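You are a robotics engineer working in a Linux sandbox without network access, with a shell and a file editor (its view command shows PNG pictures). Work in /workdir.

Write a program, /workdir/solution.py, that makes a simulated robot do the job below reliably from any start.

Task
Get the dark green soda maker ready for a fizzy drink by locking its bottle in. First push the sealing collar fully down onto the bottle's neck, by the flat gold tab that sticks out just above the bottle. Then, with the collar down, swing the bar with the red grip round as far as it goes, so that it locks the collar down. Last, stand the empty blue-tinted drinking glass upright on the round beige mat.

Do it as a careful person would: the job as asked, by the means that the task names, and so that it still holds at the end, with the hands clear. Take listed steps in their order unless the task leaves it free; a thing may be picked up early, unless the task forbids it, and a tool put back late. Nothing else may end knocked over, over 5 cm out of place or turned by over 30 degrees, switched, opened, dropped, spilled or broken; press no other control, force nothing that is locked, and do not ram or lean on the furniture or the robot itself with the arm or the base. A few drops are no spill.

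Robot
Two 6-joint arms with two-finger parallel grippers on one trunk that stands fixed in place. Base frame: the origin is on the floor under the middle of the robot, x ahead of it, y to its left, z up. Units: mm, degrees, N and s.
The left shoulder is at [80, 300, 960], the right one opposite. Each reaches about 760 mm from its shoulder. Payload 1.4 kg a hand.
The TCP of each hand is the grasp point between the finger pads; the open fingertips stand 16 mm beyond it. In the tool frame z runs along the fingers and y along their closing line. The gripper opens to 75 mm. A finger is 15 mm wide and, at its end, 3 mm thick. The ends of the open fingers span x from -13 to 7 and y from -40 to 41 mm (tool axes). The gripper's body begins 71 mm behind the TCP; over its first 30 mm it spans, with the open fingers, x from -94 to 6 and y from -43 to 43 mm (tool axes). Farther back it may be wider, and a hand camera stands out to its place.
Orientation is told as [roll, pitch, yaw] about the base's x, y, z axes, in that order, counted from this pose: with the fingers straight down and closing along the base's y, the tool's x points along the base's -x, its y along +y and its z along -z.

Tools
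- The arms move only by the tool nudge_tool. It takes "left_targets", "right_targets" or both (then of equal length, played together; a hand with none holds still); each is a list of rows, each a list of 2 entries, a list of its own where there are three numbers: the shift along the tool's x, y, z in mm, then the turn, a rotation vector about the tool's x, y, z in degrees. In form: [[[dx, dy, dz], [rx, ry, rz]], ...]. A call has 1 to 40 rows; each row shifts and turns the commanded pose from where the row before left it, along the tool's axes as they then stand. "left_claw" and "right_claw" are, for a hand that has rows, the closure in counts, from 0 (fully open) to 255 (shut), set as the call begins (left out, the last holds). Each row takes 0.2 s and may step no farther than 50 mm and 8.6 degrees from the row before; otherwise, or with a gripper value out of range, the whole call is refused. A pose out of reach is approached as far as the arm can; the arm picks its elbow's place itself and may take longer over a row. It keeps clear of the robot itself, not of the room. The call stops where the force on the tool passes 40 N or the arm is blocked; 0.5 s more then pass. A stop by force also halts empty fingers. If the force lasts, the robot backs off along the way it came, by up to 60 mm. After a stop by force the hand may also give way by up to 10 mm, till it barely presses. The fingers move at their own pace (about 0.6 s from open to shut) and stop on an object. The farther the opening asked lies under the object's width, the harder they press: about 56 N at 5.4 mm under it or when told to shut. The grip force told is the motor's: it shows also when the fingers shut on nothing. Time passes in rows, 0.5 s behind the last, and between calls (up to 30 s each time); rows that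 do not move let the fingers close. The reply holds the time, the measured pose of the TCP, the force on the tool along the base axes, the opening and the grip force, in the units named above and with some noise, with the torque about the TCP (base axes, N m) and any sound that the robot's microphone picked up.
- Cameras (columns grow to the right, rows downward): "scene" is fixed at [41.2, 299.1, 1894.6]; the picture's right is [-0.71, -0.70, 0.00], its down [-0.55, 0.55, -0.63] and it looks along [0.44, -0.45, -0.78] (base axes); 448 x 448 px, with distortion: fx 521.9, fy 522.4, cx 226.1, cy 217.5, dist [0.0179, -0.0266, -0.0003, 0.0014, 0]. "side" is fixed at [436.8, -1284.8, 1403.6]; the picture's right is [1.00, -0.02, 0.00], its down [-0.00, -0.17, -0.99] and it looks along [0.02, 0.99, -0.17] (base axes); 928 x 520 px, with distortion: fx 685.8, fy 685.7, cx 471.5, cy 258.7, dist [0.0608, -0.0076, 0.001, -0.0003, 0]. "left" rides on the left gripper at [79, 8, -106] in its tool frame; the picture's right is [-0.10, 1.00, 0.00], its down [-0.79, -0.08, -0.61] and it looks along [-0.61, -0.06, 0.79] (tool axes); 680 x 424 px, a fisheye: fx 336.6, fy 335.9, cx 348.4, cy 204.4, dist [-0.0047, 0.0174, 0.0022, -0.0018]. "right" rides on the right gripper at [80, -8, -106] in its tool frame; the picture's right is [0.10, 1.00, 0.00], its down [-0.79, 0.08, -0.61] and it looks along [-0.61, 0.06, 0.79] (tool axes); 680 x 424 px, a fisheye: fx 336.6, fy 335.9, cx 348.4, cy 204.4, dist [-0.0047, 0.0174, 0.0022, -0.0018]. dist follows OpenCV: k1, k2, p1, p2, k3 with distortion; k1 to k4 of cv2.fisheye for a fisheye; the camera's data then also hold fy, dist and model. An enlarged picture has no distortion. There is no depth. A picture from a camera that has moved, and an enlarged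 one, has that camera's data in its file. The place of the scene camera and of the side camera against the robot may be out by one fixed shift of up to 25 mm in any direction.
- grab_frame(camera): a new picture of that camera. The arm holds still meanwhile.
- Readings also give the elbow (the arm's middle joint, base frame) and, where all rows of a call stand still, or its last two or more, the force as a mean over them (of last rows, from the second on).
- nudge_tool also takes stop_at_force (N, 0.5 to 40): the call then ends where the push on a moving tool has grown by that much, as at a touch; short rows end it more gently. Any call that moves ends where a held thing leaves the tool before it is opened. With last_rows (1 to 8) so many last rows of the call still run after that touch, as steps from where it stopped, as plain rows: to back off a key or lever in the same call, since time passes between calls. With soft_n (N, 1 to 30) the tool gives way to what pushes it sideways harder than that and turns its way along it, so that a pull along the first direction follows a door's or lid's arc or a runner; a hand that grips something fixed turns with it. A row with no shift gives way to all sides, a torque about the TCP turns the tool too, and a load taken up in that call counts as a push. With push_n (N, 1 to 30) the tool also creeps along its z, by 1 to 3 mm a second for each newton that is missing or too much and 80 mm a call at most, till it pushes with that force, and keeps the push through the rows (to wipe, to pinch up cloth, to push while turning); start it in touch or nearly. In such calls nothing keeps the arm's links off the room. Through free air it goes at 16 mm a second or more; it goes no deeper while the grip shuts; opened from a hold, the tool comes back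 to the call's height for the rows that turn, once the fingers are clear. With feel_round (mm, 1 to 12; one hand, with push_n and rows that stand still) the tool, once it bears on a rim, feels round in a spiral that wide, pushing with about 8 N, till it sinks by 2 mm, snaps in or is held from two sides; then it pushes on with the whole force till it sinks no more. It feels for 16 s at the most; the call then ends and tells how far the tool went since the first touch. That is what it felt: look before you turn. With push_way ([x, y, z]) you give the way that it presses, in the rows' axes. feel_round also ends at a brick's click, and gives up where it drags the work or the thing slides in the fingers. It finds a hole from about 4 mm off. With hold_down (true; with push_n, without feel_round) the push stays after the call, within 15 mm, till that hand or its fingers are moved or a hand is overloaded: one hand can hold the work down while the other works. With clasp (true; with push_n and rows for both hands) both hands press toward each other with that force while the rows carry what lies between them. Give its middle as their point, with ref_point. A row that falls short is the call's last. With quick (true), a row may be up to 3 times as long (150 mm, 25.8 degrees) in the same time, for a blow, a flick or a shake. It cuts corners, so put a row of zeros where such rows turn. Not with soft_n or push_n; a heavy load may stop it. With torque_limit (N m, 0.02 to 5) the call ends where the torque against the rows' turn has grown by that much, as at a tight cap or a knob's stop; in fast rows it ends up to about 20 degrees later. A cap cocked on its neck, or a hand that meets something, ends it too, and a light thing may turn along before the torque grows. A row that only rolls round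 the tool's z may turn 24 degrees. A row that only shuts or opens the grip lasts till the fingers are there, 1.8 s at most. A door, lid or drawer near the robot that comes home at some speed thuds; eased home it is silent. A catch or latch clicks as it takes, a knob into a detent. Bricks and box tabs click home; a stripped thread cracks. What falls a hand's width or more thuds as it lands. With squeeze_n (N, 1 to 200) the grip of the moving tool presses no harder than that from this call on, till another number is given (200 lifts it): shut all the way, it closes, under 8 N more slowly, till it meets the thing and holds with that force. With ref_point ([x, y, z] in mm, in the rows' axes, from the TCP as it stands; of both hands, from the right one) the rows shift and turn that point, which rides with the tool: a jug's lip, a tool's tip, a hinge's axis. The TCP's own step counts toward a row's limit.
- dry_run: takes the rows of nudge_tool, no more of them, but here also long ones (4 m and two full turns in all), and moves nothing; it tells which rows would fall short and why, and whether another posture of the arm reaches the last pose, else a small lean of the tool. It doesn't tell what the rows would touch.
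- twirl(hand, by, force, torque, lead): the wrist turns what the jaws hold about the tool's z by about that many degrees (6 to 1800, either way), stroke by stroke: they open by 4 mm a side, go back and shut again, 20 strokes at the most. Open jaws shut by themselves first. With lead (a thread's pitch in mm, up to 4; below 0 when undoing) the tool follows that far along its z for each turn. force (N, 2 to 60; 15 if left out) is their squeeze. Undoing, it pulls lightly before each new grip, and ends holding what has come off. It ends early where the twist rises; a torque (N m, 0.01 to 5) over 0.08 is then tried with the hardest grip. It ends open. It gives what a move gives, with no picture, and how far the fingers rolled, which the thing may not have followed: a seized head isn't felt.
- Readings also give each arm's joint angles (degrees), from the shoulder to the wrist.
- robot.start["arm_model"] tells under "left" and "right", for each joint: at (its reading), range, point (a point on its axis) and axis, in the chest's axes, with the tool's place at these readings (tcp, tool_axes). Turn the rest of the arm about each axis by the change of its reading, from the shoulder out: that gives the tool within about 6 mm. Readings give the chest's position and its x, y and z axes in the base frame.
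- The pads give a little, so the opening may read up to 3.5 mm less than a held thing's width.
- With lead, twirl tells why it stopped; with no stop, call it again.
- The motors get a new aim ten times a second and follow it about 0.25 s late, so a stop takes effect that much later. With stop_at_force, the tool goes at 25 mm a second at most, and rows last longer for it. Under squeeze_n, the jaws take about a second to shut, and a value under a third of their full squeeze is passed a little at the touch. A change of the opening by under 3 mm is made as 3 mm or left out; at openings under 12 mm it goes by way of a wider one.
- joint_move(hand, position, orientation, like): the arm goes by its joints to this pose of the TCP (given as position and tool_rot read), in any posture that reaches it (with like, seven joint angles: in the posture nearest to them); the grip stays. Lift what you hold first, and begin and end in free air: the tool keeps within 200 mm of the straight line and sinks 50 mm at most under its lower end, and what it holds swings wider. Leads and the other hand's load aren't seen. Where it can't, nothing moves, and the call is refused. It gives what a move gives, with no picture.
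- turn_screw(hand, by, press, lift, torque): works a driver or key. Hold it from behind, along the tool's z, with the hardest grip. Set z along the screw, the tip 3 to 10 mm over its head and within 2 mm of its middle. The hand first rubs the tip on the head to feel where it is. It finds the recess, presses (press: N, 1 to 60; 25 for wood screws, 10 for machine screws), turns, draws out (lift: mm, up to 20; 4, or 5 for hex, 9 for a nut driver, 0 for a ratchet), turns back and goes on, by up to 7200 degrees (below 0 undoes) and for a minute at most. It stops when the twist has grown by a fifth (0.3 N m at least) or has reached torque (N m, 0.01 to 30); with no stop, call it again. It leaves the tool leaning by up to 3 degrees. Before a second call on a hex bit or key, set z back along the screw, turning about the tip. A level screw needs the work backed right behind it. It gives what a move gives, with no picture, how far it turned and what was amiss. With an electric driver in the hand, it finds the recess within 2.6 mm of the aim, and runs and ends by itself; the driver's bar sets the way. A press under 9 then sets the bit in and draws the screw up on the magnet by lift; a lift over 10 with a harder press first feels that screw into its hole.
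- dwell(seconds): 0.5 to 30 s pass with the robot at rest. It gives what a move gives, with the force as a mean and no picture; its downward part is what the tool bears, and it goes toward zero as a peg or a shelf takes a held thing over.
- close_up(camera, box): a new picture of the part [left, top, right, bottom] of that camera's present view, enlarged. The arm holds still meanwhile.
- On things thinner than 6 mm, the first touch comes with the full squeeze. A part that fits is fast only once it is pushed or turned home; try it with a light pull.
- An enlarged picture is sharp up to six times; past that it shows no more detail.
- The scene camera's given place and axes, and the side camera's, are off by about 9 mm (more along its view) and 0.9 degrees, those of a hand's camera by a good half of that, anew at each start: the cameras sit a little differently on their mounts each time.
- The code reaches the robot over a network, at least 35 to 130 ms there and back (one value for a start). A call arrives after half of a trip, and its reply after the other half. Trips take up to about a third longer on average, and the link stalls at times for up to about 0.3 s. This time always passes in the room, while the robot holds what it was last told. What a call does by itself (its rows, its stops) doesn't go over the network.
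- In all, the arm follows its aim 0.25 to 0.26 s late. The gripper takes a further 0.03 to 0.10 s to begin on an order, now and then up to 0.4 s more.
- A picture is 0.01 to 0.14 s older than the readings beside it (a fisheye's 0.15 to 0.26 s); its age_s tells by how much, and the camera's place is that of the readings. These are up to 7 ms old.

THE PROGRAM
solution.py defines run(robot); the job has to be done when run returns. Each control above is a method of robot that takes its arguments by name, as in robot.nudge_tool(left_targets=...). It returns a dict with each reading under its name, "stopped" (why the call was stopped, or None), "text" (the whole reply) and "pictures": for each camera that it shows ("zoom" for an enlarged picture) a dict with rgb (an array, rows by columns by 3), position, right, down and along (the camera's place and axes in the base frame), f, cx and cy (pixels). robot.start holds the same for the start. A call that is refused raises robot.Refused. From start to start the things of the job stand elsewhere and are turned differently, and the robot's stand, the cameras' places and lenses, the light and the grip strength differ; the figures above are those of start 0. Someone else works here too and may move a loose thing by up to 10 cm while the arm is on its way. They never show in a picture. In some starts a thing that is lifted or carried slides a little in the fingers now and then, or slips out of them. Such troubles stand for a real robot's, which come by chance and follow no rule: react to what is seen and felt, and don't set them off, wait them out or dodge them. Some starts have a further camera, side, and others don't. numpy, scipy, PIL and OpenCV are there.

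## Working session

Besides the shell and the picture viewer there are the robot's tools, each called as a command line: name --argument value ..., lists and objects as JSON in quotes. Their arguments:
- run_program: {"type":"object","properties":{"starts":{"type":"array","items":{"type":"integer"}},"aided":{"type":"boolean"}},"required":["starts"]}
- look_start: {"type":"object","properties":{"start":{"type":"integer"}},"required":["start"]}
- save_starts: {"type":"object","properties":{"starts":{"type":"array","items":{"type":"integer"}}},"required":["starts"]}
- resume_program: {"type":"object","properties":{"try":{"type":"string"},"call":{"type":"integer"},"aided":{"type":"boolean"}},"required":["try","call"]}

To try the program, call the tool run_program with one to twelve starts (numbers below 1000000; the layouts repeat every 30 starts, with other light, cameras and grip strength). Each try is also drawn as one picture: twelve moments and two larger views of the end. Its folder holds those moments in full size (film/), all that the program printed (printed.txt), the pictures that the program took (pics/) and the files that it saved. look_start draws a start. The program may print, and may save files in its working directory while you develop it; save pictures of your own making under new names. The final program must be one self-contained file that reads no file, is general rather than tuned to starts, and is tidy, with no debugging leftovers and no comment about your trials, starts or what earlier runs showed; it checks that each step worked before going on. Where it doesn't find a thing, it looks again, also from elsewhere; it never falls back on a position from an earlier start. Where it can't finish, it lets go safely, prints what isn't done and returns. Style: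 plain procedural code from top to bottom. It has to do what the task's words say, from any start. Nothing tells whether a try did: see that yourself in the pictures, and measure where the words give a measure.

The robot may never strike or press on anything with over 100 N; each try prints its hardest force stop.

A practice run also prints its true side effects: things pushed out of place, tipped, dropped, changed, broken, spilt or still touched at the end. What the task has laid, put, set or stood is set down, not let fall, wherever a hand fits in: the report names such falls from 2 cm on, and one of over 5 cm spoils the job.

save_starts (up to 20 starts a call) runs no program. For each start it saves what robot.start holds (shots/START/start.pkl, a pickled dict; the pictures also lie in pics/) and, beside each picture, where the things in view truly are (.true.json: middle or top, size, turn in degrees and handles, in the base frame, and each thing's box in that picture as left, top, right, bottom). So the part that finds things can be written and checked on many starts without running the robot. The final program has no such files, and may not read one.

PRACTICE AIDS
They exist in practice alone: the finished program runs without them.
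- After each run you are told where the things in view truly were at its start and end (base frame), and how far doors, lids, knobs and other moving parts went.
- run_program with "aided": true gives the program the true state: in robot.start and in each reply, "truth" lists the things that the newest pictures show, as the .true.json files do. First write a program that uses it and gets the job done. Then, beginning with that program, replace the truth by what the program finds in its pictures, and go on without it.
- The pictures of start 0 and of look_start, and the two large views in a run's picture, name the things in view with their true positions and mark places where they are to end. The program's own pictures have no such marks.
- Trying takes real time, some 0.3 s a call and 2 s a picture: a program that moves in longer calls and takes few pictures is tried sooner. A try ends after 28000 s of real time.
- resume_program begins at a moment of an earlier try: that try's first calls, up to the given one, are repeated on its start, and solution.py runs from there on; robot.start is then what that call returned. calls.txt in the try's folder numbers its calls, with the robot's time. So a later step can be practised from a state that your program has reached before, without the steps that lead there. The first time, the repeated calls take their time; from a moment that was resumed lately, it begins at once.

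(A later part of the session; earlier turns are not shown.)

View /workdir/pics/m.png

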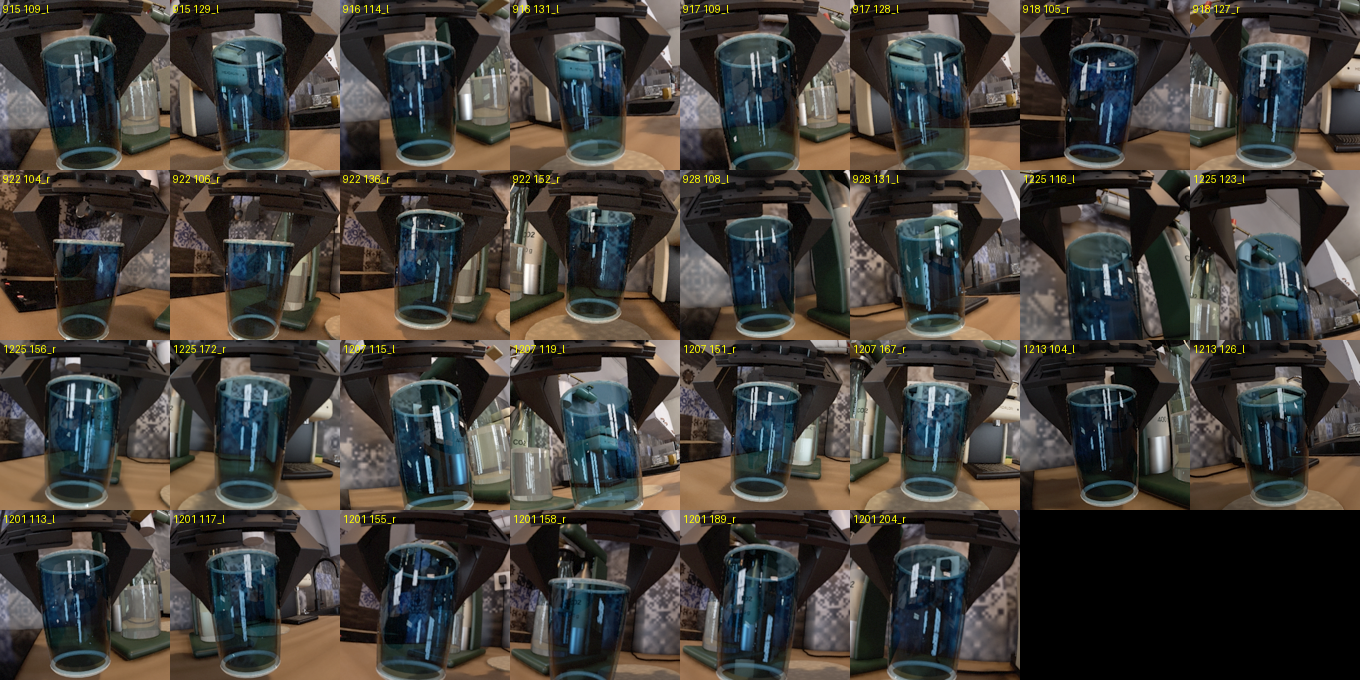

